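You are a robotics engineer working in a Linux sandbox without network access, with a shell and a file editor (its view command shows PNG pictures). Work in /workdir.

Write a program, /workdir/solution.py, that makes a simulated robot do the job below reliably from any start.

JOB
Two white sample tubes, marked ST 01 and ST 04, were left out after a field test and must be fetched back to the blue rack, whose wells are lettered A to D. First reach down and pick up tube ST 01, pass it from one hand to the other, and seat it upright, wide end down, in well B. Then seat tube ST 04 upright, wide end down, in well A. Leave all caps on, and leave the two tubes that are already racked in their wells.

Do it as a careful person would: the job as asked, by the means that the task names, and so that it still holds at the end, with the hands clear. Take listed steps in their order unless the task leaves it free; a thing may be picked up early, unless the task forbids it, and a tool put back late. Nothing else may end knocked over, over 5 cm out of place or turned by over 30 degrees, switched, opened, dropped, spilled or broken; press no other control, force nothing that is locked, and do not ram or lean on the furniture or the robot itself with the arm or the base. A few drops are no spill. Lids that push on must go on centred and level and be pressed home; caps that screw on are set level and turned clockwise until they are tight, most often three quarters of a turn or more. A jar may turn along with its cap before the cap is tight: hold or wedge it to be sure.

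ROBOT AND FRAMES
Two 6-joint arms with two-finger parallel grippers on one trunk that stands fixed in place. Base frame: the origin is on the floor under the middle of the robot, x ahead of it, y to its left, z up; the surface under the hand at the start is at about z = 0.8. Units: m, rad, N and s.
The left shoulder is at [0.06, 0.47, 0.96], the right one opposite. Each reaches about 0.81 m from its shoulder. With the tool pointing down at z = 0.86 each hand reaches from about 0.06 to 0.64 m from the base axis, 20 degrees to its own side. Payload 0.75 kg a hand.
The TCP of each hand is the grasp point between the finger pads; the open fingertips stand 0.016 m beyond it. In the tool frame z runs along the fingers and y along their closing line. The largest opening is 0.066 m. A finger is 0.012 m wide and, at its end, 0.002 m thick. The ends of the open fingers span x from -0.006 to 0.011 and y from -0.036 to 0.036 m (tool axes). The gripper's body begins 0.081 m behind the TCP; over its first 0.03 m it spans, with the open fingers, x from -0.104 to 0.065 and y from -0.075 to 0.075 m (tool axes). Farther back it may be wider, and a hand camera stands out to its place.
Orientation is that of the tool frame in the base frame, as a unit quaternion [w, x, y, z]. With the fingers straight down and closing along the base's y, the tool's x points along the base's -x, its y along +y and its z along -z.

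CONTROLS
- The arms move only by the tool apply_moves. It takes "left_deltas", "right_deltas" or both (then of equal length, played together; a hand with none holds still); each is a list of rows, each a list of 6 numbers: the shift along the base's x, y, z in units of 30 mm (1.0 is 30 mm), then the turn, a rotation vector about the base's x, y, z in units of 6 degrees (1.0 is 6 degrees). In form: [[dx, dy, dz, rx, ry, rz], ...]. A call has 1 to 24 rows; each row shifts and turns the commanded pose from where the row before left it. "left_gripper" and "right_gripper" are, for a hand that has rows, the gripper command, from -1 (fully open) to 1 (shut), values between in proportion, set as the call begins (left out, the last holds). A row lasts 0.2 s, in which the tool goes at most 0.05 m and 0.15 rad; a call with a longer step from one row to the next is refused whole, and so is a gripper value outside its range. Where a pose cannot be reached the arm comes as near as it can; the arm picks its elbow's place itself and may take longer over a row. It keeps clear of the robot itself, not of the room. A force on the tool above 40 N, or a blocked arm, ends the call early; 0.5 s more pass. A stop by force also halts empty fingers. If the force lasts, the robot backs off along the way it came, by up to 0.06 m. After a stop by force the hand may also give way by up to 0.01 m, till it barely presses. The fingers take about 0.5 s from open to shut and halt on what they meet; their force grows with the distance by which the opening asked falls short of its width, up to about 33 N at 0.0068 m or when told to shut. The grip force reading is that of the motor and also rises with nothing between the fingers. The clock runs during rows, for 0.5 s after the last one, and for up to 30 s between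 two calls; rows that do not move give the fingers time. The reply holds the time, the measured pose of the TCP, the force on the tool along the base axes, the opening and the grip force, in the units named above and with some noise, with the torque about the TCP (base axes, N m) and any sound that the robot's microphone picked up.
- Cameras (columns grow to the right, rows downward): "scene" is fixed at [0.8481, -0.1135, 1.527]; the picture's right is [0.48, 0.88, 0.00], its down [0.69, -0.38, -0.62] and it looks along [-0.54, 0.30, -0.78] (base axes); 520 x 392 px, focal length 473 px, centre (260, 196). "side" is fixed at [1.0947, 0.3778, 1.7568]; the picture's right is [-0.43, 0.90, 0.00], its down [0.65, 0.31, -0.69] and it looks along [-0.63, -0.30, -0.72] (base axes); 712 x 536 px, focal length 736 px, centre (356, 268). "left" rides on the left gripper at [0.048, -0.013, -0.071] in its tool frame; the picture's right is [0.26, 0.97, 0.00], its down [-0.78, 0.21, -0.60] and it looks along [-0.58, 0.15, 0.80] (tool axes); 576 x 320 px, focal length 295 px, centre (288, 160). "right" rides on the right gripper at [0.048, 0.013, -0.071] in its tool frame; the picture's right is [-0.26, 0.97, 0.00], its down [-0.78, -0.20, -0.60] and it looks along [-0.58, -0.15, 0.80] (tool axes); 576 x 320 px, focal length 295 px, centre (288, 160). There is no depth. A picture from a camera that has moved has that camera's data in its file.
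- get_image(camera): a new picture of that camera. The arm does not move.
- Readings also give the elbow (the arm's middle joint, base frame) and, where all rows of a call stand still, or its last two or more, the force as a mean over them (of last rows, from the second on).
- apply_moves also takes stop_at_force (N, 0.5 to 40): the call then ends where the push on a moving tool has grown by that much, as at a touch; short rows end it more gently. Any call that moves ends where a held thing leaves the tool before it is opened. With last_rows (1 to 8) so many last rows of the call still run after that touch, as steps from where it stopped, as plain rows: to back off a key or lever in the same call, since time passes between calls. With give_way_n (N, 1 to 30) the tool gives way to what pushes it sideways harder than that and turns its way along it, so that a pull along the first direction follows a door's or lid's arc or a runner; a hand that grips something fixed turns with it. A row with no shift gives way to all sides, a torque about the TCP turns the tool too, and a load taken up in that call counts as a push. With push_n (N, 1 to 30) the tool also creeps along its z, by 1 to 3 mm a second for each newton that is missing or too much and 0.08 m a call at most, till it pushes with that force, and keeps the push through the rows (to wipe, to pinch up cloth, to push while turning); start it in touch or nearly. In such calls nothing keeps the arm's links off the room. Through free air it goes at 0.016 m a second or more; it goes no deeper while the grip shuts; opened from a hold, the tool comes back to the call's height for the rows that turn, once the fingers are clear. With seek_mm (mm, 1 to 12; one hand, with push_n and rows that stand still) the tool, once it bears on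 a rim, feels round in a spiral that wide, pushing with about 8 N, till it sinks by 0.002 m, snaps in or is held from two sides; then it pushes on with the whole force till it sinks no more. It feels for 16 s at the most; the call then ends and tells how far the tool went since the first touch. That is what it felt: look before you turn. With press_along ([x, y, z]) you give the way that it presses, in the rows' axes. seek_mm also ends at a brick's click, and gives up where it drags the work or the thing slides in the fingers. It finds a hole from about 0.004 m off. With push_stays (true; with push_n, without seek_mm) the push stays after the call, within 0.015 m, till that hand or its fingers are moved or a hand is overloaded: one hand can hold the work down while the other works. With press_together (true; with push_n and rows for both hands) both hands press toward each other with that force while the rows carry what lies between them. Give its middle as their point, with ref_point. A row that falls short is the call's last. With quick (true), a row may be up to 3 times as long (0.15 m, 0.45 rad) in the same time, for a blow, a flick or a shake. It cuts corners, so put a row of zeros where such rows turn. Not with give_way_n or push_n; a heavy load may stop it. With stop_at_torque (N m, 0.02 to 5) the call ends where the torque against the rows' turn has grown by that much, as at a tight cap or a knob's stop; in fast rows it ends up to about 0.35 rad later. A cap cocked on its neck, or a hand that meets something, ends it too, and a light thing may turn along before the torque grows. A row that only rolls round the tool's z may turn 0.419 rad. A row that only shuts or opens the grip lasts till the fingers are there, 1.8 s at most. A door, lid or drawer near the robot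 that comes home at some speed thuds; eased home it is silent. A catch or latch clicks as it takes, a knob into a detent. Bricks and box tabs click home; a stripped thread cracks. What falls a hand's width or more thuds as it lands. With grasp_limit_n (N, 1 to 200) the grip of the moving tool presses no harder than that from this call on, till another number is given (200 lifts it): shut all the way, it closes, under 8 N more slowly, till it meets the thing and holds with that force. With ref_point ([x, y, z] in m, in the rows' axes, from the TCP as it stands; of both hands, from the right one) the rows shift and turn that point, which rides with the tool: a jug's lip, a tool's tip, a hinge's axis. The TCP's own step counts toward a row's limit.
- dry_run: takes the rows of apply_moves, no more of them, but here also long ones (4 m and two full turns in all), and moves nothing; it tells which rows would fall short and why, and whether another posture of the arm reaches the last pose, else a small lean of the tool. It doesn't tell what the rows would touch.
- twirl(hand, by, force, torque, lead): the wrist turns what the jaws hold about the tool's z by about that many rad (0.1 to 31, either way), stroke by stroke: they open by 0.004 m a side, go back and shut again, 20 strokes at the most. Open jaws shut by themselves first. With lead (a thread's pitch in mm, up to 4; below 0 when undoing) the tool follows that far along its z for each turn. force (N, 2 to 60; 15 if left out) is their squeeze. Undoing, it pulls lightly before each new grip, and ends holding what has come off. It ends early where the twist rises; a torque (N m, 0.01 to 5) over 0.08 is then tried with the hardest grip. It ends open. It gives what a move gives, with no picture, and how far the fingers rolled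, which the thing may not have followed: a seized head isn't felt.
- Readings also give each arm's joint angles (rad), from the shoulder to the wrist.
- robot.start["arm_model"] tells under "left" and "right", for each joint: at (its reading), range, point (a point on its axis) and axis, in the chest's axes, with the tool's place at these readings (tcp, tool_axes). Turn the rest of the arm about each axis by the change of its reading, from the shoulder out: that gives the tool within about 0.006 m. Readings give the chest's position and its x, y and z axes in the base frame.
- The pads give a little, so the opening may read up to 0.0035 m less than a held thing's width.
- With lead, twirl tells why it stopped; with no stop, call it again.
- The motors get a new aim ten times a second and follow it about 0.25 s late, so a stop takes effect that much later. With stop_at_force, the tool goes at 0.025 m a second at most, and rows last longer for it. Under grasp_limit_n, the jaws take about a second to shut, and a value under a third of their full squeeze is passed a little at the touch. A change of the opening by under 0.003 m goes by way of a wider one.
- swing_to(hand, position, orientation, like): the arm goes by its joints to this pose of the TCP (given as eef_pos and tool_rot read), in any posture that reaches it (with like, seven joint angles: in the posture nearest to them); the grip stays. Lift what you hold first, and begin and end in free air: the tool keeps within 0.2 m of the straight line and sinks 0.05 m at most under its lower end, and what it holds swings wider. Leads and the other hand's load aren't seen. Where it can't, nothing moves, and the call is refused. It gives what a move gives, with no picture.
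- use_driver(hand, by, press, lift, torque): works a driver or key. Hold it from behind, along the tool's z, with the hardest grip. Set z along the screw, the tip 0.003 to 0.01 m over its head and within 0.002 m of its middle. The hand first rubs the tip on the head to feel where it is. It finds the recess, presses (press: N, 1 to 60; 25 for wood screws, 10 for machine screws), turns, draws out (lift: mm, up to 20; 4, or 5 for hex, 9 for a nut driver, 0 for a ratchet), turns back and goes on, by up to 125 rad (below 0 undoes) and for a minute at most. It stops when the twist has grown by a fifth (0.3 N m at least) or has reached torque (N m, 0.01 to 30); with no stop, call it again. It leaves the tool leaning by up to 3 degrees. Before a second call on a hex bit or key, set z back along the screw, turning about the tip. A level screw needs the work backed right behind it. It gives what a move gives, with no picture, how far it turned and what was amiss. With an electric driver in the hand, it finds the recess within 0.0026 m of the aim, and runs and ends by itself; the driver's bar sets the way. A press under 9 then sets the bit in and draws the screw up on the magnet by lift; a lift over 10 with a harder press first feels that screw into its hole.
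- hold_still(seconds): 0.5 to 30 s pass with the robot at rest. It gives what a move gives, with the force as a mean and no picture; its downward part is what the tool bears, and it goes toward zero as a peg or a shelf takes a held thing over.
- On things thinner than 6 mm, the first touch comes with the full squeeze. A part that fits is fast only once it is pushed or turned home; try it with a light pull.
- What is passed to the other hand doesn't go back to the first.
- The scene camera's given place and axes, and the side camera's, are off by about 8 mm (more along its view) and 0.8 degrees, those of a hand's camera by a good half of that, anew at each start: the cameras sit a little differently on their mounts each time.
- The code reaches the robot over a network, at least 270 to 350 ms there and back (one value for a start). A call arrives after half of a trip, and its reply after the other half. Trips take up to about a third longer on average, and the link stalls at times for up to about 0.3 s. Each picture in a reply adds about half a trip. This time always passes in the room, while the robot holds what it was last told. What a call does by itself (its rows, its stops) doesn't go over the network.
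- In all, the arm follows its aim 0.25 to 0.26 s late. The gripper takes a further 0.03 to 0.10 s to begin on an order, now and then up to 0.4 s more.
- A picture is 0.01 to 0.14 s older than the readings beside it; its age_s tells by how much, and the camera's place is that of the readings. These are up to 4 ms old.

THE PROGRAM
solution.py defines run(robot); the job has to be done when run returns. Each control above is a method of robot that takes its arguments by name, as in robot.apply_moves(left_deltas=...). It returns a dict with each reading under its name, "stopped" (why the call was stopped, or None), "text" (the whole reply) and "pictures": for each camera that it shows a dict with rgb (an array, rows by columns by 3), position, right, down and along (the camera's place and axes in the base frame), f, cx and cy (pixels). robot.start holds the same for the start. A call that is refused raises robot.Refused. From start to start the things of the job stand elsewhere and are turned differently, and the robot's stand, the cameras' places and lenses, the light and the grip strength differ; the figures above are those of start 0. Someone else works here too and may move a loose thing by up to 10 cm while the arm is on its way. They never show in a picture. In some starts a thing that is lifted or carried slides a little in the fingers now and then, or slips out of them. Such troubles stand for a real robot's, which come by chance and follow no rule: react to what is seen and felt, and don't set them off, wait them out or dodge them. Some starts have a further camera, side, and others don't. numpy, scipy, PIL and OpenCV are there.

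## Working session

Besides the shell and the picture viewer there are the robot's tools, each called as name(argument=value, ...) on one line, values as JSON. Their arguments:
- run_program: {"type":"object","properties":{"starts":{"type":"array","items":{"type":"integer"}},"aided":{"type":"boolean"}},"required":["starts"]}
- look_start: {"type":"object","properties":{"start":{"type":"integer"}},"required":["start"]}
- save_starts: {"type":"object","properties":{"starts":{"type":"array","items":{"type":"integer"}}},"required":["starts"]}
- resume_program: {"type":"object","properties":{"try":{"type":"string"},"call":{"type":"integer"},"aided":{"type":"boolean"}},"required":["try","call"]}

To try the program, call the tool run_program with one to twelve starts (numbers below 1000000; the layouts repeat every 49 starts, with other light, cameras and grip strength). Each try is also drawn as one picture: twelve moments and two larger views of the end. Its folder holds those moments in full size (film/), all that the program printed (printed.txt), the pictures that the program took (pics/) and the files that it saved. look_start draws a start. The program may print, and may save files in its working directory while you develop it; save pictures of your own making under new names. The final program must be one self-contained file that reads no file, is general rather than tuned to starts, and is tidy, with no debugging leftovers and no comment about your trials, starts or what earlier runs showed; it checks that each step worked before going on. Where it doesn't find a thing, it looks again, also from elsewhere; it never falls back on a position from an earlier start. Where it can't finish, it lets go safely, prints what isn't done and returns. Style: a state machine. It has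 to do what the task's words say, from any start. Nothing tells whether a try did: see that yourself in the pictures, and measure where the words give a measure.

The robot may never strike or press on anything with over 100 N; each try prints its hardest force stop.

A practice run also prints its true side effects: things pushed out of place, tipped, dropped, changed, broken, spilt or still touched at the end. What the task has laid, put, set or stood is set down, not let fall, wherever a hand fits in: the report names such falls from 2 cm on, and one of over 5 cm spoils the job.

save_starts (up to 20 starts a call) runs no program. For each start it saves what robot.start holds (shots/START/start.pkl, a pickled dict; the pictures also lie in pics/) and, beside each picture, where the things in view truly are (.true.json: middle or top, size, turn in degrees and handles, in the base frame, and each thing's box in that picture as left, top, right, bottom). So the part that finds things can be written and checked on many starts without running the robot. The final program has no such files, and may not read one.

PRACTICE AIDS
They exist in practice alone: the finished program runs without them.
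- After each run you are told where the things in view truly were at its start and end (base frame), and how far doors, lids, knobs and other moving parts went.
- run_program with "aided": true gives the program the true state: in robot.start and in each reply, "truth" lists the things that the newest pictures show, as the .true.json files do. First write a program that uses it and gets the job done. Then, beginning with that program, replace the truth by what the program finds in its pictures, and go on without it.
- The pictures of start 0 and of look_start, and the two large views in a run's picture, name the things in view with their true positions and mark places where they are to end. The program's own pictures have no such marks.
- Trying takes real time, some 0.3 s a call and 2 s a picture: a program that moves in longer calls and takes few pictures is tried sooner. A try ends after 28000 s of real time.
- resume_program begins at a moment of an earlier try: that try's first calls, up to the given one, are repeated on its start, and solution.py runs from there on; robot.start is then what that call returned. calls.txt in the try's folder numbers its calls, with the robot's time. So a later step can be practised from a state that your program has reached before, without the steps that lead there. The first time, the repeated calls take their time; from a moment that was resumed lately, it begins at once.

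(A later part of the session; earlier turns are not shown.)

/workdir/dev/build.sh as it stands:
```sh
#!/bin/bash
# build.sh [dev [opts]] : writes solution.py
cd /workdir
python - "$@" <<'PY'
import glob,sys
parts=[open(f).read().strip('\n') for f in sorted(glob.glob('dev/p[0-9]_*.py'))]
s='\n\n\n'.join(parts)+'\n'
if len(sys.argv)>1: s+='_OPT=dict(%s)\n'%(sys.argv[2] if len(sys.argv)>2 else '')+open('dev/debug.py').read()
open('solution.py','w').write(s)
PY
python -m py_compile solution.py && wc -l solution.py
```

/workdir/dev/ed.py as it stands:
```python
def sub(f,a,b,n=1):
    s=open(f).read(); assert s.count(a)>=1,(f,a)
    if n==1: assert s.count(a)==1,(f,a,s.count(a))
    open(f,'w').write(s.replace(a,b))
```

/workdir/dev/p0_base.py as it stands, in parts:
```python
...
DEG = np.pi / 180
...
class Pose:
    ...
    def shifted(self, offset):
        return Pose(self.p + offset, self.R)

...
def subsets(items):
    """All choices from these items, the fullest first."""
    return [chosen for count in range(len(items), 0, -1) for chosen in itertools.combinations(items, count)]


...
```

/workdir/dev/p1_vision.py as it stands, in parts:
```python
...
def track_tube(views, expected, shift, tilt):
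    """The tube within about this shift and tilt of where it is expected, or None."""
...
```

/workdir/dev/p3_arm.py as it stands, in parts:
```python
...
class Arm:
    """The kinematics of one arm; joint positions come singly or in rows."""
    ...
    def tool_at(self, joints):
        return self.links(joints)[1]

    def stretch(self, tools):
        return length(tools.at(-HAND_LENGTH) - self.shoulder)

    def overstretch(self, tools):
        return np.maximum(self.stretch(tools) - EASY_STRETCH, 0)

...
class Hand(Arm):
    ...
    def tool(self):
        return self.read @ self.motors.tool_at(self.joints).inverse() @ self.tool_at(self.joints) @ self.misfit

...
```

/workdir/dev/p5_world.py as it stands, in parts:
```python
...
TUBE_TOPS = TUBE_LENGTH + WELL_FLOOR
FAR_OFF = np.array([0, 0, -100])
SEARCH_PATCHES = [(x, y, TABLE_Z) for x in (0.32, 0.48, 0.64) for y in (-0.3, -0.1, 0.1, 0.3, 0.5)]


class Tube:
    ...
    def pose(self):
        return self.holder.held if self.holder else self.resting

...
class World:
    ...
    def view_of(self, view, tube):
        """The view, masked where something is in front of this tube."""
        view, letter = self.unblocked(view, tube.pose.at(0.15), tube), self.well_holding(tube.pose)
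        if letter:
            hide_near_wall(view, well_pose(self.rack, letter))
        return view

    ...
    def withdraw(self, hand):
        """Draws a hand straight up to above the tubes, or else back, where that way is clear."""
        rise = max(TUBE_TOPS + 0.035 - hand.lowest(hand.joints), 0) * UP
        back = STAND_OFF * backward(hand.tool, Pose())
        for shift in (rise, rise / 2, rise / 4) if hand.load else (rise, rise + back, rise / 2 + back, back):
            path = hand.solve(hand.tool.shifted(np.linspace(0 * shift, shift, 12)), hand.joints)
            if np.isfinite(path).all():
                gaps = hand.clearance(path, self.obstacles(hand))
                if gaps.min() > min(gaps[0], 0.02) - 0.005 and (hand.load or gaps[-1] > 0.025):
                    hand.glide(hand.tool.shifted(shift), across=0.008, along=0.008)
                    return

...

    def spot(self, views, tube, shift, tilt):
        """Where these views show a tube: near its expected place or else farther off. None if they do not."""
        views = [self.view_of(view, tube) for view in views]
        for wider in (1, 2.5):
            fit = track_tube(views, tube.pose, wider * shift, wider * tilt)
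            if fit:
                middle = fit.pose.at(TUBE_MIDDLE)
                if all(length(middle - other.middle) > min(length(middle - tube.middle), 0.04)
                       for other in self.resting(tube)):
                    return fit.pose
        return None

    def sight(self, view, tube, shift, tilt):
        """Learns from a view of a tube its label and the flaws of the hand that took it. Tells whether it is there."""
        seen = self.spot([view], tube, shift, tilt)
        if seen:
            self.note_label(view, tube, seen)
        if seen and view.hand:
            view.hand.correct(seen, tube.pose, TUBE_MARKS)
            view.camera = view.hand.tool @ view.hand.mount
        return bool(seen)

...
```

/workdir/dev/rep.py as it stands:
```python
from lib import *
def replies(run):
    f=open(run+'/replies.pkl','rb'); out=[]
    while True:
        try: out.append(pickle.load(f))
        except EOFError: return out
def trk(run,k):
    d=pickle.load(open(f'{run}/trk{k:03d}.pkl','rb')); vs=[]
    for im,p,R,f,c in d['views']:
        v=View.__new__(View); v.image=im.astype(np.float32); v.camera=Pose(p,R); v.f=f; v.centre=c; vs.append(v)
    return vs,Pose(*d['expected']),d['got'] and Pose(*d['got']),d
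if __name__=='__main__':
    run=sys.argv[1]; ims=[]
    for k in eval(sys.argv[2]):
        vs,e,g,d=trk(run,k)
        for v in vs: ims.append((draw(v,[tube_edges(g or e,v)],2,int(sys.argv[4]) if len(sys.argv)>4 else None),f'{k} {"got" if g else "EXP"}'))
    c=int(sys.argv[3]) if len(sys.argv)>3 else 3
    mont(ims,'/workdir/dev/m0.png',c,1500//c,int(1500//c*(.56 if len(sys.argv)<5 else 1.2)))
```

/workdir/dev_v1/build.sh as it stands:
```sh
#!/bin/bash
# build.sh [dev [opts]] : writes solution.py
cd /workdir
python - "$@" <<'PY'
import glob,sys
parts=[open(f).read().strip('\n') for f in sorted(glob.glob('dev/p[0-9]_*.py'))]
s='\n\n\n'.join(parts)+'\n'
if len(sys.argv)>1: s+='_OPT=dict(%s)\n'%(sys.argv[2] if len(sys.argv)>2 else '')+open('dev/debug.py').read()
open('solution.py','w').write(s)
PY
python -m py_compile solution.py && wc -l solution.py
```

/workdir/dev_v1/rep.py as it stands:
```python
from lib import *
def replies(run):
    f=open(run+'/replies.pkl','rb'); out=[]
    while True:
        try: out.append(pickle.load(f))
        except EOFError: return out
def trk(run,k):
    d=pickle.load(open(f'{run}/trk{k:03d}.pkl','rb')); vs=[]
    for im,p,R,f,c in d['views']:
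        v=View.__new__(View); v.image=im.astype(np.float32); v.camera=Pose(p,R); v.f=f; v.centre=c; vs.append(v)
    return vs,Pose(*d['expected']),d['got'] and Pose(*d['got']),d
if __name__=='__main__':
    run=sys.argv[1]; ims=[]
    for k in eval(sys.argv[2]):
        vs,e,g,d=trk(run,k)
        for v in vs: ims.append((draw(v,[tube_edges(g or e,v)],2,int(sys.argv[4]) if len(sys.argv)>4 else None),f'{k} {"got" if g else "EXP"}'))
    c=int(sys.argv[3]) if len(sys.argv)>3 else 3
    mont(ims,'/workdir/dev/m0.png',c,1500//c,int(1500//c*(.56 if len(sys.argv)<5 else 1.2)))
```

```bash
cd /workdir/dev; ./build.sh; cp ../solution.py old/solution_clean_045.py; tail -2 fake_all2.txt | cut -c1-200; (OMP_NUM_THREADS=1 timeout 560 python fake.py 'range(0,49,4)' > f0.txt 2>&1 & OMP_NUM_THREADS=1 timeout 560 python fake.py 'range(2,49,4)' > f1.txt 2>&1; wait); wc -l f0.txt f1.txt; grep -ci "could not\|not done\|error" f0.txt f1.txt; grep -c "Both tubes" f0.txt f1.txt; ./build.sh dev "rand=2,fib=0.04,noside=1,seed=2"
```

```text
2077 solution.py
47  el55 9s rows 727 w26 dq 0.09 fs0 near 69 20 l h157 p22 q3 -2 q4 -17 c93 z0.96 | r h91 p15 q3 -14 q4 -21 c28 z1.03 | S q3 89 q4 -56 c23 st0.53 obs az118 el37 d0.35 | l h128 p8 q3 49 q4 -61 c73 z0.9
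48  el56 10s rows 664 w29 dq 0.11 fs0 near 45 20 l h157 p22 q3 -7 q4 -19 c128 z0.96 | r h91 p22 q3 -79 q4 -37 c22 z1.00 | S q3 -77 q4 65 c23 st0.53 obs az100 el43 d0.37 | l h127 p22 q3 70 q4 -49 c98 z
  29 f0.txt
  29 f1.txt
  58 total
f0.txt:1
f1.txt:1
f0.txt:0
f1.txt:0
2259 solution.py
```

run_program(starts=[4,12,18,28,36,44], aided=true)

```text
start 4: the program ran to its end; ended at 595 s after 365 calls; force stops 1, the hardest at 40 N; side effects: none; picture: runs/046_start4/film.png
truly, at the start (base frame, m): sample tube middle [0.524, 0.271, 0.895], turned -168.0 degrees; rack well B top [0.534, -0.082, 0.808], turned -90.0 degrees; sample tube middle [0.292, 0.188, 0.895], turned 36.0 degrees; rack well A top [0.534, -0.016, 0.808], turned -90.0 degrees; tube cap middle [0.292, 0.188, 0.986], turned 36.0 degrees; tube cap middle [0.524, 0.271, 0.986], turned -168.0 degrees; tube cap middle [0.534, -0.148, 0.995], turned -80.0 degrees; tube cap middle [0.534, -0.214, 0.995], turned -105.0 degrees; sample tube middle [0.534, -0.148, 0.903], turned -80.0 degrees; crust crumb middle [0.519, 0.237, 0.804], turned -37.0 degrees; crust crumb middle [0.505, 0.209, 0.804], turned -71.0 degrees; crust crumb middle [0.554, 0.321, 0.804], turned 0.0 degrees; crust crumb middle [0.557, 0.365, 0.804], turned -38.0 degrees; blue tube rack middle [0.53, -0.115, 0.819], turned -90.0 degrees; sample tube middle [0.534, -0.214, 0.903], turned -105.0 degrees; crust crumb middle [0.564, 0.212, 0.803], turned 82.0 degrees
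truly, at the end (base frame, m): sample tube middle [0.55, -0.073, 0.903], turned -70.0 degrees; rack well B top [0.55, -0.073, 0.808], turned -92.0 degrees; sample tube middle [0.555, -0.009, 0.903], turned -111.0 degrees; rack well A top [0.552, -0.007, 0.808], turned -92.0 degrees; tube cap middle [0.546, -0.205, 0.995], turned -107.0 degrees; tube cap middle [0.548, -0.139, 0.995], turned -82.0 degrees; sample tube middle [0.546, -0.205, 0.903], turned -107.0 degrees; tube cap middle [0.55, -0.073, 0.995], turned -70.0 degrees; grey rock core middle [0.545, -0.551, 0.809], turned -90.0 degrees; sample tube middle [0.548, -0.139, 0.903], turned -82.0 degrees; crust crumb middle [0.519, 0.237, 0.804], turned -37.0 degrees; crust crumb middle [0.505, 0.209, 0.804], turned -71.0 degrees; brown rock core middle [0.545, -0.591, 0.809], turned -90.0 degrees; white core tray middle [0.545, -0.59, 0.806], turned -90.0 degrees; crust crumb middle [0.584, 0.248, 0.804], turned 28.0 degrees; crust crumb middle [0.564, 0.212, 0.803], turned 82.0 degrees
Could not grasp the tube: the tube has left the left hand
Could not line the tube up with its well: the tube cannot be made out at the rack
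Could not find the rack and the tubes: the left arm was stopped: stopped (left hand): the force on the tool passed its limit at 40 N (the readings are from after the stop); the commanded pose is now the measured one
Both tubes are seated in their wells.

start 12: the program ran to its end; ended at 445 s after 291 calls; force stops 0; side effects: none; picture: runs/046_start12/film.png
truly, at the start (base frame, m): sample tube middle [0.641, 0.208, 0.895], turned 103.0 degrees; rack well B top [0.534, -0.082, 0.808], turned -90.0 degrees; sample tube middle [0.441, 0.118, 0.895], turned 2.0 degrees; rack well A top [0.534, -0.016, 0.808], turned -90.0 degrees; tube cap middle [0.534, -0.148, 0.995], turned -80.0 degrees; tube cap middle [0.534, -0.214, 0.995], turned -105.0 degrees; sample tube middle [0.534, -0.148, 0.903], turned -80.0 degrees; tube cap middle [0.441, 0.118, 0.986], turned 2.0 degrees; sample tube middle [0.534, -0.214, 0.903], turned -105.0 degrees; blue tube rack middle [0.53, -0.115, 0.819], turned -90.0 degrees; gravel stone middle [0.487, 0.776, 0.805], turned 44.0 degrees; pebble middle [0.496, 0.813, 0.804], turned -47.0 degrees; gravel stone middle [0.497, 0.789, 0.803], turned -33.0 degrees; gravel stone middle [0.493, 0.839, 0.805], turned -20.0 degrees; gravel stone middle [0.486, 0.866, 0.804], turned 48.0 degrees; pebble middle [0.517, 0.793, 0.804], turned -64.0 degrees
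truly, at the end (base frame, m): sample tube middle [0.533, -0.082, 0.903], turned -42.0 degrees; rack well B top [0.534, -0.082, 0.808], turned -90.0 degrees; sample tube middle [0.532, -0.017, 0.903], turned -35.0 degrees; rack well A top [0.534, -0.016, 0.808], turned -90.0 degrees; tube cap middle [0.534, -0.214, 0.995], turned -105.0 degrees; tube cap middle [0.534, -0.148, 0.995], turned -80.0 degrees; sample tube middle [0.534, -0.214, 0.903], turned -105.0 degrees; tube cap middle [0.533, -0.082, 0.995], turned -42.0 degrees; sample tube middle [0.534, -0.148, 0.903], turned -80.0 degrees; crust crumb middle [0.557, 0.365, 0.804], turned -38.0 degrees; crust crumb middle [0.554, 0.321, 0.804], turned 0.0 degrees; crust crumb middle [0.519, 0.237, 0.804], turned -37.0 degrees; grey rock core middle [0.545, -0.551, 0.809], turned -90.0 degrees; brown rock core middle [0.545, -0.591, 0.809], turned -90.0 degrees; crust crumb middle [0.566, 0.543, 0.804], turned -83.0 degrees; tube cap middle [0.532, -0.017, 0.995], turned -35.0 degrees
truly, parts that move: tester power switch turns from 0 (shut) to 18 (open) degrees: -0 at the start, -0 to -0 on the way, -0 at the end
Could not grasp the tube: the tube has left the left hand
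Both tubes are seated in their wells.

start 18: the program ran to its end; ended at 336 s after 225 calls; force stops 0; side effects: none; picture: runs/046_start18/film.png
truly, at the start (base frame, m): sample tube middle [0.622, 0.342, 0.895], turned -89.0 degrees; rack well B top [0.534, -0.032, 0.808], turned -90.0 degrees; sample tube middle [0.402, 0.227, 0.895], turned -57.0 degrees; rack well A top [0.534, 0.034, 0.808], turned -90.0 degrees; tube cap middle [0.534, -0.098, 0.995], turned -80.0 degrees; tube cap middle [0.534, -0.164, 0.995], turned -105.0 degrees; sample tube middle [0.534, -0.098, 0.903], turned -80.0 degrees; sample tube middle [0.534, -0.164, 0.903], turned -105.0 degrees; blue tube rack middle [0.53, -0.065, 0.819], turned -90.0 degrees; tube cap middle [0.402, 0.227, 0.986], turned -57.0 degrees
truly, at the end (base frame, m): sample tube middle [0.537, -0.027, 0.903], turned -78.0 degrees; rack well B top [0.536, -0.03, 0.808], turned -90.0 degrees; sample tube middle [0.534, 0.036, 0.903], turned 8.0 degrees; rack well A top [0.536, 0.036, 0.808], turned -90.0 degrees; tube cap middle [0.535, -0.162, 0.995], turned -105.0 degrees; tube cap middle [0.535, -0.096, 0.995], turned -80.0 degrees; sample tube middle [0.535, -0.162, 0.903], turned -105.0 degrees; grey rock core middle [0.545, -0.501, 0.809], turned -90.0 degrees; brown rock core middle [0.545, -0.541, 0.809], turned -90.0 degrees; white core tray middle [0.545, -0.54, 0.806], turned -90.0 degrees; tube cap middle [0.534, 0.036, 0.995], turned 8.0 degrees; cream rock core middle [0.545, -0.581, 0.809], turned -90.0 degrees; sample tube middle [0.535, -0.096, 0.903], turned -80.0 degrees; tube cap middle [0.537, -0.027, 0.995], turned -78.0 degrees
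Could not reach for the tube: the tube has left the left hand
Both tubes are seated in their wells.

start 28: the program ran to its end; ended at 472 s after 308 calls; force stops 3, the hardest at 40 N; side effects: none; picture: runs/046_start28/film.png
truly, at the start (base frame, m): sample tube middle [0.679, 0.244, 0.895], turned -26.0 degrees; rack well B top [0.584, -0.032, 0.808], turned -90.0 degrees; sample tube middle [0.444, 0.193, 0.895], turned 99.0 degrees; rack well A top [0.584, 0.034, 0.808], turned -90.0 degrees; tube cap middle [0.444, 0.193, 0.986], turned 99.0 degrees; crust crumb middle [0.569, 0.287, 0.804], turned -37.0 degrees; crust crumb middle [0.604, 0.371, 0.804], turned 0.0 degrees; tube cap middle [0.679, 0.244, 0.986], turned -26.0 degrees; crust crumb middle [0.555, 0.259, 0.804], turned -71.0 degrees; crust crumb middle [0.607, 0.415, 0.804], turned -38.0 degrees; crust crumb middle [0.634, 0.298, 0.804], turned 28.0 degrees; crust crumb middle [0.614, 0.262, 0.803], turned 82.0 degrees; crust crumb middle [0.605, 0.247, 0.803], turned 88.0 degrees; crust crumb middle [0.623, 0.49, 0.803], turned -72.0 degrees; tube cap middle [0.584, -0.098, 0.995], turned -80.0 degrees; tube cap middle [0.584, -0.164, 0.995], turned -105.0 degrees
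truly, at the end (base frame, m): sample tube middle [0.584, -0.033, 0.903], turned -50.0 degrees; rack well B top [0.584, -0.032, 0.808], turned -90.0 degrees; sample tube middle [0.584, 0.034, 0.903], turned 56.0 degrees; rack well A top [0.584, 0.034, 0.808], turned -90.0 degrees; tube cap middle [0.584, -0.164, 0.995], turned -105.0 degrees; tube cap middle [0.584, -0.098, 0.995], turned -80.0 degrees; sample tube middle [0.584, -0.164, 0.903], turned -105.0 degrees; crust crumb middle [0.569, 0.287, 0.804], turned -37.0 degrees; crust crumb middle [0.555, 0.259, 0.804], turned -71.0 degrees; grey rock core middle [0.595, -0.501, 0.809], turned -90.0 degrees; brown rock core middle [0.595, -0.541, 0.809], turned -90.0 degrees; white core tray middle [0.595, -0.54, 0.806], turned -90.0 degrees; crust crumb middle [0.605, 0.247, 0.803], turned 88.0 degrees; crust crumb middle [0.614, 0.262, 0.803], turned 82.0 degrees; tube cap middle [0.584, 0.034, 0.995], turned 56.0 degrees; crust crumb middle [0.634, 0.298, 0.804], turned 28.0 degrees
truly, parts that move: green test button slides from 0 (shut) to 4 (open) mm: -0 at the start, -0 to -0 on the way, -0 at the end
Could not hold the tube out to the other hand: the tube has left the left hand
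Could not grasp the tube: the left arm was stopped: stopped in row 7 (left hand): the force on the tool passed its limit at 40 N (the readings are from after the stop); the commanded pose is now the measured one
Could not stand the tube on the table: the left arm was stopped: stopped in row 7 (left hand): the force on the tool passed its limit at 40 N (the readings are from after the stop); the commanded pose is now the measured one
Could not stand the tube on the table: the left arm was stopped: stopped in row 3 (left hand): the force on the tool passed its limit at 40 N (the readings are from after the stop); the commanded pose is now the measured one
Both tubes are seated in their wells.

start 36: the program ran to its end; ended at 302 s after 204 calls; force stops 0; side effects: none; picture: runs/046_start36/film.png
truly, at the start (base frame, m): sample tube middle [0.591, 0.321, 0.895], turned -33.0 degrees; rack well B top [0.534, -0.082, 0.808], turned -90.0 degrees; sample tube middle [0.426, 0.141, 0.895], turned -177.0 degrees; rack well A top [0.534, -0.016, 0.808], turned -90.0 degrees; tube cap middle [0.591, 0.321, 0.986], turned -33.0 degrees; tube cap middle [0.426, 0.141, 0.986], turned -177.0 degrees; crust crumb middle [0.554, 0.321, 0.804], turned 0.0 degrees; crust crumb middle [0.557, 0.365, 0.804], turned -38.0 degrees; crust crumb middle [0.519, 0.237, 0.804], turned -37.0 degrees; tube cap middle [0.534, -0.148, 0.995], turned -80.0 degrees; crust crumb middle [0.505, 0.209, 0.804], turned -71.0 degrees; crust crumb middle [0.573, 0.44, 0.803], turned -72.0 degrees; crust crumb middle [0.584, 0.248, 0.804], turned 28.0 degrees; crust crumb middle [0.611, 0.256, 0.803], turned -60.0 degrees; crust crumb middle [0.618, 0.452, 0.803],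 turned -78.0 degrees; tube cap middle [0.534, -0.214, 0.995], turned -105.0 degrees
truly, at the end (base frame, m): sample tube middle [0.532, -0.083, 0.903], turned 142.0 degrees; rack well B top [0.532, -0.081, 0.808], turned -89.0 degrees; sample tube middle [0.53, -0.016, 0.903], turned 150.0 degrees; rack well A top [0.531, -0.015, 0.808], turned -89.0 degrees; tube cap middle [0.533, -0.213, 0.995], turned -104.0 degrees; tube cap middle [0.533, -0.147, 0.995], turned -79.0 degrees; sample tube middle [0.533, -0.213, 0.903], turned -104.0 degrees; tube cap middle [0.532, -0.083, 0.995], turned 142.0 degrees; sample tube middle [0.533, -0.147, 0.903], turned -79.0 degrees; crust crumb middle [0.557, 0.365, 0.804], turned -38.0 degrees; crust crumb middle [0.554, 0.321, 0.804], turned 0.0 degrees; grey rock core middle [0.545, -0.551, 0.809], turned -90.0 degrees; tube cap middle [0.53, -0.016, 0.995], turned 150.0 degrees; crust crumb middle [0.584, 0.248, 0.804], turned 28.0 degrees; brown rock core middle [0.545, -0.591, 0.809], turned -90.0 degrees; white core tray middle [0.545, -0.59, 0.806], turned -90.0 degrees
truly, parts that move: tester power switch turns from 0 (shut) to 18 (open) degrees: -0 at the start, -0 to -0 on the way, -0 at the end; vent valve turns from 0 (shut) to 90 (open) degrees: 0 at the start, 0 to 0 on the way, 0 at the end
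Both tubes are seated in their wells.

start 44: the program ran to its end; ended at 694 s after 410 calls; force stops 0; side effects: tube was dropped, not set down; picture: runs/046_start44/film.png
truly, at the start (base frame, m): sample tube middle [0.505, 0.308, 0.895], turned -82.0 degrees; rack well B top [0.534, -0.032, 0.808], turned -90.0 degrees; sample tube middle [0.305, 0.14, 0.895], turned -109.0 degrees; rack well A top [0.534, 0.034, 0.808], turned -90.0 degrees; tube cap middle [0.505, 0.308, 0.986], turned -82.0 degrees; tube cap middle [0.305, 0.14, 0.986], turned -109.0 degrees; tube cap middle [0.534, -0.098, 0.995], turned -80.0 degrees; sample tube middle [0.534, -0.098, 0.903], turned -80.0 degrees; tube cap middle [0.534, -0.164, 0.995], turned -105.0 degrees; crust crumb middle [0.52, 0.285, 0.804], turned -39.0 degrees; crust crumb middle [0.554, 0.371, 0.804], turned 0.0 degrees; crust crumb middle [0.505, 0.259, 0.804], turned -71.0 degrees; blue tube rack middle [0.53, -0.065, 0.819], turned -90.0 degrees; crust crumb middle [0.557, 0.415, 0.804], turned -38.0 degrees; sample tube middle [0.534, -0.164, 0.903], turned -105.0 degrees; crust crumb middle [0.564, 0.262, 0.803], turned 82.0 degrees
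truly, at the end (base frame, m): sample tube middle [0.536, -0.033, 0.903], turned 136.0 degrees; rack well B top [0.534, -0.032, 0.808], turned -90.0 degrees; sample tube middle [0.534, 0.034, 0.903], turned -150.0 degrees; rack well A top [0.534, 0.034, 0.808], turned -90.0 degrees; tube cap middle [0.534, -0.164, 0.995], turned -105.0 degrees; tube cap middle [0.534, -0.098, 0.995], turned -80.0 degrees; crust crumb middle [0.52, 0.285, 0.804], turned -39.0 degrees; crust crumb middle [0.505, 0.259, 0.804], turned -71.0 degrees; sample tube middle [0.534, -0.164, 0.903], turned -105.0 degrees; grey rock core middle [0.545, -0.501, 0.809], turned -90.0 degrees; crust crumb middle [0.564, 0.262, 0.803], turned 82.0 degrees; crust crumb middle [0.555, 0.247, 0.803], turned 88.0 degrees; tube cap middle [0.534, 0.034, 0.995], turned -150.0 degrees; brown rock core middle [0.545, -0.541, 0.809], turned -90.0 degrees; white core tray middle [0.545, -0.54, 0.806], turned -90.0 degrees; tube cap middle [0.536, -0.033, 0.995], turned 136.0 degrees
truly, parts that move: tester power switch turns from 0 (shut) to 18 (open) degrees: -0 at the start, -0 to -0 on the way, -0 at the end
Could not reach for the tube: the tube has left the left hand
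Could not reach for the tube: the tube has left the right hand
Could not reach for the tube: what is seen does not square with the right arm's readings
Could not reach for the tube: the hand's camera does not show the tube
Could not reach for the tube: the hand's camera does not show the tube
Both tubes are seated in their wells.
```

```bash
cd /workdir/dev; tail -4 f0.txt | cut -c1-150; grep -n "check_grip" fake.py | cut -c1-160; cd ../runs; grep -v "label\|arrived\|stays\|error\|rack F" 046_start4/log.txt | cut -c1-150 | grep -B24 -A16 "cannot be made out" 
```

```text
  File "/workdir/dev/p5_world.py", line 79, in picture
    return self.robot.get_image(camera=camera)["pictures"][camera]
           ^^^^^^^^^^^^^^^^^^^^
AttributeError: 'Fake' object has no attribute 'get_image'
36:    w.survey=lambda:None; w.watch=watch; w.hand_view=w.glance=lambda h:FV(); w.check_grip=lambda t:None
 320.4 #192   track 35 rF ('like 0.73 61/68', [-0.2, -0.6, 0.8], [-0.1, -0.2, 0.0])
 320.4 #192   measure foot [0.3, -0.3, 51.4] c [0.5, -0.6, 51.4] tilt [0.2, -0.2] TRUE c [0.0, 0.0, 49.0] tilt 0 ft [0.857, 1.047]
 323.3 #193 TEST DROP left [ 0.539 -0.078  0.846]
 334.6 #198   glided left lead [-0.1, -0.2, -0.4, 0.7, -0.0, -0.7] miss [-0.2, -1.0, 0.9] [-0.1, -0.1, 0.1]
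 334.6 #199   rack right (81, 98, [-0.4, -0.2, -0.1])
 334.6 #200   truth new [([0.534, -0.081, 0.903], 0)]
 334.6 #200   track 36 rF None
 334.6 #200   track 37 rF None
 334.6 #200   track 38 r None
 334.6 #200   track 39 r ('like 0.56 24/32', [-6.0, -5.4, 4.8], [6.7, 2.7, -0.5])
 334.6 #200   measure foot [-20.6, -10.1, 41.9] c [-9.3, -5.8, 41.2] tilt [6.8, 2.6] TRUE c [0.0, 1.0, -0.0] tilt 0 ft [0.808, 0.998]
 346.2 #206   glided left lead [-0.9, 0.7, 0.1, -0.9, 0.2, -0.9] miss [0.5, 1.8, -4.3] [0.1, 0.5, 1.1]
 346.2 #207   rack right (65, 85, [17.4, 8.3, -0.2])
 346.2 #208   truth new [([0.547, -0.075, 0.905], 5), ([0.549, -0.14, 0.903], 0), ([0.547, -0.107, 0.819], 0), ([0.546, -0.206, 0.903], 0)]
 346.2 #208   track 40 rF None
 346.2 #208   track 41 rF None
 346.2 #208   track 42 r ('like 0.45 22/32', [1.1, 3.3, -2.1], [-0.5, -0.2, -0.0])
 346.2 #208   measure foot [2.3, 1.7, 39.1] c [0.7, 1.6, 39.1] tilt [-1.0, -0.0] TRUE c [-5.0, -1.0, 2.0] tilt 5 ft [0.808, 1.001]
 357.1 #214   glided left lead [0.2, -2.9, 0.2, 0.4, -0.1, 0.0] miss [1.0, -0.4, -2.4] [-0.3, 0.3, -0.5]
 357.1 #215   rack right (81, 101, [0.1, 0.0, 0.0])
 357.1 #216   track 43 rF None
 357.1 #216   track 44 rF None
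 357.1 #216   track 45 r None
 357.1 #216   track 46 r None
 357.1 #216 !! SETBACK the tube cannot be made out at the rack
 357.1 #216 == DRAW_BACK left ST 01
 362.3 #217   glided right lead [-0.1, -2.2, -0.2, 0.2, -0.2, -0.1] miss [0.7, -0.0, 2.2] [0.4, -0.2, -0.0]
 369.4 #219   glided left lead [-0.1, -1.0, -0.2, 0.3, 0.5, 0.1] miss [-0.2, 1.4, 3.9] [-0.2, -0.0, 0.6]
 369.4 #219 == SURVEY left ST 01
 369.4 #220   truth new [([0.542, -0.078, 1.104], 5)]
 369.4 #220   route left 2 cpu 0.0 q [14.8, -27.9, 107.9, 0.1, 68.4, -3.2] p [0.366 0.392 1.135]
 373.0 #221 STOPPED stopped (left hand): the force on the tool passed its limit at 40 N (the readings are from after the stop); the commanded pose is 
 373.0 #221 !! SETBACK the left arm was stopped: stopped (left hand): the force on the tool passed its limit at 40 N (the readings are from after the 
 373.0 #221 == DRAW_BACK left ST 01
 373.0 #221   glided right lead [-0.1, -2.0, -0.0, 0.2, -0.3, -0.1] miss [0.0, 0.0, 0.0] [0.0, 0.0, 0.0]
 373.0 #221   glided left lead [0.0, 0.0, 0.0, 0.0, 0.0, 0.0] miss [0.0, 0.0, 0.0] [0.0, 0.0, 0.0]
 373.0 #221 == SURVEY left ST 01
 373.0 #222   truth new [([0.564, -0.064, 1.127], 10)]
 373.0 #222   route left 2 cpu 0.0 q [14.8, -27.9, 107.9, 0.1, 68.4, -3.2] p [0.366 0.392 1.135]
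 384.8 #228   route right 2 cpu 0.0 q [14.4, -27.7, 108.2, -1.9, 69.2, 0.7] p [ 0.358 -0.394  1.136]
 388.4 #230   truth new [([0.348, 0.395, 1.118], 42)]
```

```bash
cd /workdir/dev; grep -c "_OPT" ../solution.py; sed -n '/def spot_held/,/# Telling/p' p5_world.py; cd ../runs; echo ---28; grep -v "label\|arrived\|stays\|error\|rack F\|track" 046_start28/log.txt | cut -c1-135 | grep -B3 "STOPPED" | head -16; echo ---44; grep -v "label\|arrived\|rack F\|glided\|== " 046_start44/log.txt | cut -c1-200 | awk '/left the right hand/{c++} c>=1' | head -44
```

```text
24
    def spot_held(self, tube):
        """Where the fixed cameras show a held tube; None if they do not."""
        views = [view for view in self.fixed_views() if self.share_in_sight(view, tube) > 0.45]
        for chosen, shift in itertools.product(subsets(views), (0.01, np.array([0.006, 0.006, 0.025]))):
            seen = self.spot(chosen, tube, shift, 4 * DEG)
            if seen:
                return seen
        return None

    def check_grip(self, tube):
        seen = self.spot_held(tube)
        if seen:
            tube.holder.note_load(seen)

    def has_slid(self, tube):
        seen = self.spot_held(tube)
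        return bool(seen) and abs(tube.pose.local(seen.p)[2]) > 0.02

    def measure_at_rack(self, tube, observer, shift, tilt):
        """Finds a tube relative to the rack, from as many cameras as agree on it."""
        close_up = self.hand_view(observer)
        tied = self.tie_to_rack(close_up, close_up.camera.p, 0.004, 0.7 * DEG)
        views = [view for view in self.fixed_views()
                 if self.tie_to_rack(view, self.rack.p, (0.005, 0.005, 0.002), np.array([0.2, 0.2, 1.5]) * DEG)]
        for chosen in subsets([close_up] + views):
            seen = (len(chosen) > 1 or tied and close_up in chosen) and self.spot(chosen, tube, shift, tilt)
            if seen:
                self.note_label(close_up, tube, seen)
                return seen
        raise Setback("the tube cannot be made out at the rack")

    # Telling the tubes apart.
---28
  89.3 #53   route left 2 cpu 0.0 q [3.5, 55.1, 33.9, 25.7, 84.6, 86.9] p [0.654 0.338 0.903]
  95.2 #56 == GRASP left ST 01
  98.8 #59   glided left lead [0.2, -0.7, 0.7, 0.2, -0.8, -0.3] miss [1.0, -0.0, 1.9] [0.0, -0.3, 0.0]
 102.2 #61 STOPPED stopped in row 7 (left hand): the force on the tool passed its limit at 40 N (the readings are from after the stop);
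--
 137.0 #83 == PUT_DOWN left ST 01
 137.0 #83   route left 3 cpu 0.2 q [52.9, 15.3, 115.2, 7.0, -21.2, -0.5] p [0.392 0.017 0.97 ]
 137.0 #83 TEST FIB left 11 0.9
 140.1 #84 STOPPED stopped in row 7 (left hand): the force on the tool passed its limit at 40 N (the readings are from after the stop);
--
 140.1 #86 == PUT_DOWN left ST 01
 140.1 #86   route left 3 cpu 0.2 q [52.2, 24.8, 102.2, -9.5, -19.1, 14.3] p [ 0.408 -0.041  0.958]
 144.8 #89   truth new [([0.648, 0.191, 0.921], 79)]
 146.9 #90 STOPPED stopped in row 3 (left hand): the force on the tool passed its limit at 40 N (the readings are from after the stop);
---44
 287.5 #167 !! SETBACK the tube has left the right hand
 289.3 #169   truth new [([0.385, -0.259, 0.816], 93)]
 289.3 #169   stays False ST 01 [ 0.382 -0.111  0.8  ] cam [ 1.11 -0.04  1.78]
 289.3 #169   route left 2 cpu 0.0 q [14.6, -27.7, 107.9, 1.8, 67.0, -1.3] p [0.372 0.398 1.131]
 295.9 #170   route right 2 cpu 0.0 q [14.3, -28.0, 107.8, 0.9, 73.1, -1.9] p [ 0.356 -0.384  1.141]
 301.1 #172   stays False ST 01 [ 0.382 -0.111  0.8  ] cam [ 1.11 -0.04  1.78]
 301.1 #172   stock [ 0.534 -0.061  0.8  ] [('ST 01', [0.373, -0.168, 0.814], [0.36, -0.86, 0.37]), ('ST 04', [0.29, 0.024, 0.802], [0.0, -0.01, 1.0])] [([0.385, -0.259, 0.816], 93), ([0.283, 0.018, 0
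 301.1 #172   route right 2 cpu 0.0 q [23.4, 1.1, 103.5, 22.8, 66.8, 91.6] p [ 0.395 -0.241  1.007]
 312.7 #175   track 30 r None
 312.7 #175   track 31 r ('like 0.60 24/38', [-23.2, -12.0, -47.7], [-16.3, -7.1, -10.8])
 312.7 #175 !! SETBACK what is seen does not square with the right arm's readings
 316.6 #177   stock [ 0.534 -0.061  0.8  ] [('ST 01', [0.373, -0.168, 0.814], [0.36, -0.86, 0.37]), ('ST 04', [0.29, 0.024, 0.802], [0.0, -0.01, 1.0])] [([0.385, -0.259, 0.816], 93), ([0.283, 0.018, 0
 316.6 #177   route right 2 cpu 0.0 q [28.3, 15.4, 73.4, 4.8, 100.6, 8.3] p [ 0.409 -0.264  1.044]
 326.0 #180   track 32 r None
 326.0 #180   track 33 r None
 326.0 #180 !! SETBACK the hand's camera does not show the tube
 328.9 #182   stock [ 0.534 -0.061  0.8  ] [('ST 01', [0.373, -0.168, 0.814], [0.36, -0.86, 0.37]), ('ST 04', [0.29, 0.024, 0.802], [0.0, -0.01, 1.0])] [([0.385, -0.259, 0.816], 93), ([0.283, 0.018, 0
 328.9 #182   route right 2 cpu 0.0 q [35.4, 24.2, 67.1, -0.0, 108.6, -13.9] p [ 0.394 -0.233  1.014]
 336.1 #186   track 34 r None
 336.1 #186   track 35 r None
 336.1 #186 !! SETBACK the hand's camera does not show the tube
 339.8 #188   route right 2 cpu 0.0 q [14.9, -27.5, 108.1, 0.1, 69.4, -0.1] p [ 0.36 -0.39  1.13]
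 345.1 #190   route right 2 cpu 0.0 q [33.3, -17.2, 93.9, -6.0, 104.5, -17.3] p [ 0.285 -0.346  1.135]
 348.8 #193   rack right (106, 124, [-30.7, -11.2, -23.9])
 348.8 #193   error right [4.5, 10.9, 6.1] [1.4, -2.7, -2.0] misfit [-1.3, 4.0, -0.2]
 348.8 #193   stays False ST 01 [ 0.373 -0.168  0.814] cam [ 0.24 -0.35  1.21]
 348.8 #193   stock [ 0.534 -0.061  0.8  ] [('ST 01', [0.377, -0.159, 0.824], [0.06, -1.0, -0.06]), ('ST 04', [0.29, 0.024, 0.802], [0.0, -0.01, 1.0])] [([0.385, -0.259, 0.816], 93), ([0.283, 0.018, 0
 348.8 #193   route right 2 cpu 0.0 q [31.2, 9.6, 85.8, -12.2, 96.6, -61.6] p [ 0.403 -0.309  1.032]
 359.7 #196   track 36 r ('like 0.71 37/38', [5.3, -5.6, 4.9], [-0.1, -0.0, 0.3])
 359.7 #196   error right [-0.3, 11.2, -0.3] [2.0, -3.3, -1.7] misfit [-0.8, 0.3, 0.9]
 359.7 #196   route right 2 cpu 0.0 q [10.1, 9.3, 117.0, 39.9, 60.9, 70.5] p [ 0.387 -0.295  0.905]
 371.5 #201   track 37 r ('like 0.80 18/22', [6.6, 2.1, 3.6], [-0.4, -0.0, -0.3])
 371.5 #201   error right [-3.7, 2.2, -1.9] [-0.8, -1.2, -3.8] misfit [-1.7, -1.1, 0.0]
 375.1 #203   track 38 r ('like 0.85 20/21', [0.2, -0.7, 0.2], [0.1, -0.0, 0.7])
 375.1 #203   error right [-4.3, 1.6, -2.7] [-0.4, -1.0, -3.8] misfit [-1.4, -0.6, 0.2]
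 377.9 #205   track 39 r ('like 0.66 14/17', [0.0, -0.8, -0.7], [0.0, -0.0, 0.3])
 377.9 #205   error right [-4.7, 1.5, -2.6] [-0.3, -0.9, -3.7] misfit [-0.4, -0.4, 0.1]
 380.9 #206   closed right 0.0171
 380.9 #206 TEST FIB right 20 -0.8
 384.7 #209   truth new [([0.385, -0.259, 0.866], 92)]
 384.7 #209   grip right h 109.3 off [-4.4, -1.9] pitch 31.1 roll 0.3 0.017
 384.7 #209   route right 3 cpu 0.1 q [30.3, 21.7, 97.4, 54.8, 92.3, -126.6] p [ 0.286 -0.135  0.969]
 389.4 #211   truth new [([0.332, -0.215, 0.908], 88)]
 389.4 #211 TEST FIB right 8 0.1
```

```bash
cd /workdir/dev; python - <<'E'
from ed import sub
sub('p5_world.py','''FAR_OFF = np.array([0, 0, -100])
''','''FAR_OFF = np.array([0, 0, -100])
SLIDE = np.array([0.006, 0.006, 0.025])  # how far off a tube may be that has slid in the fingers
''')
sub('p5_world.py','''    def spot(self, views, tube, shift, tilt):
        """Where these views show a tube: near its expected place or else farther off. None if they do not."""
        views = [self.view_of(view, tube) for view in views]
        for wider in (1, 2.5):
''','''    def spot(self, views, tube, shifts, tilt):
        """Where these views show a tube: within one of these shifts of its expected place, or else
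        farther off. None if they do not."""
        views = [self.view_of(view, tube) for view in views]
        for wider, shift in itertools.product((1, 2.5), shifts):
''')
sub('p5_world.py','''seen = self.spot([view], tube, shift, tilt)''','''seen = self.spot([view], tube, [shift], tilt)''')
sub('p5_world.py','''        for chosen, shift in itertools.product(subsets(views), (0.01, np.array([0.006, 0.006, 0.025]))):
            seen = self.spot(chosen, tube, shift, 4 * DEG)
''','''        for chosen in subsets(views):
            seen = self.spot(chosen, tube, [0.01, SLIDE], 4 * DEG)
''')
sub('p5_world.py','''and self.spot(chosen, tube, shift, tilt)''','''and self.spot(chosen, tube, [shift, SLIDE], tilt)''')
sub('p5_world.py','''        for shift in (rise, rise / 2, rise / 4) if hand.load else (rise, rise + back, rise / 2 + back, back):
''','''        shifts = np.array((rise, rise / 2, rise / 4) if hand.load else (rise, rise + back, rise / 2 + back, back))
        for shift in shifts[np.argsort(hand.overstretch(hand.tool.shifted(shifts)) > 0.015, kind="stable")]:
''')
sub('fake.py','w.check_grip=lambda t:None','w.check_grip=w.has_slid=lambda t:None')
E
grep -n "\.spot(" p*.py | cut -c1-60; python - <<'E'
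from rep import *
run='/workdir/runs/046_start4'
for k in (36,38):
    vs,e,g,d=trk(run,k)
    for v in vs: v.hand=None
    try:
        f=track_tube(vs,e,SLIDE,1.5*DEG); print(k,f and (np.round((f.pose.p-e.p)*1000,1),round(f.merit,2)))
    except Exception as x: print(k,repr(x))
rs=replies(run); a=Arm('left',rs[0])
for i in range(214,224):
    n,kw,r=rs[i]
    if 'left_joint angles' in r: q=np.delete(r['left_joint angles'],2); print(i,n,round(float(a.stretch(a.tool_at(q))),3),r['left_ft_force'])
E
```

```text
p5_world.py:365:        seen = self.spot([view], tube, [shif
p5_world.py:389:            seen = self.spot(chosen, tube, [
p5_world.py:410:            seen = (len(chosen) > 1 or tied 
36 (array([ -0.4,  -0.2, -34. ]), np.float64(1.24))
38 (array([ -0.4,  -0.1, -34.2]), np.float64(1.23))
214 apply_moves 0.55 [18.2, -15.5, -8.5]
217 apply_moves 0.549 [13.1, -11.3, -7.7]
218 apply_moves 0.592 [-16.7, 12.9, -10.0]
219 apply_moves 0.593 [-20.8, 17.3, -6.1]
221 swing_to 0.587 [-22.1, 15.6, -8.0]
223 swing_to 0.57 [20.8, -12.4, -3.8]
```

```bash
cd /workdir/dev; ./build.sh; awk 'length>120' ../solution.py; cp ../solution.py old/solution_clean_047.py; (OMP_NUM_THREADS=1 timeout 560 python fake.py 'range(0,49,2)' > f0.txt 2>&1 & OMP_NUM_THREADS=1 timeout 560 python fake.py 'range(1,49,2)' > f1.txt 2>&1; wait); cat f0.txt f1.txt | wc -l; cat f0.txt f1.txt | grep -c " fs0 "; cat f0.txt f1.txt | grep -v " fs0 " | cut -c1-110 | head -8; ./build.sh dev "rand=2,fib=0.04,noside=1,seed=3"
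```

```text
2080 solution.py
49
49
2262 solution.py
```

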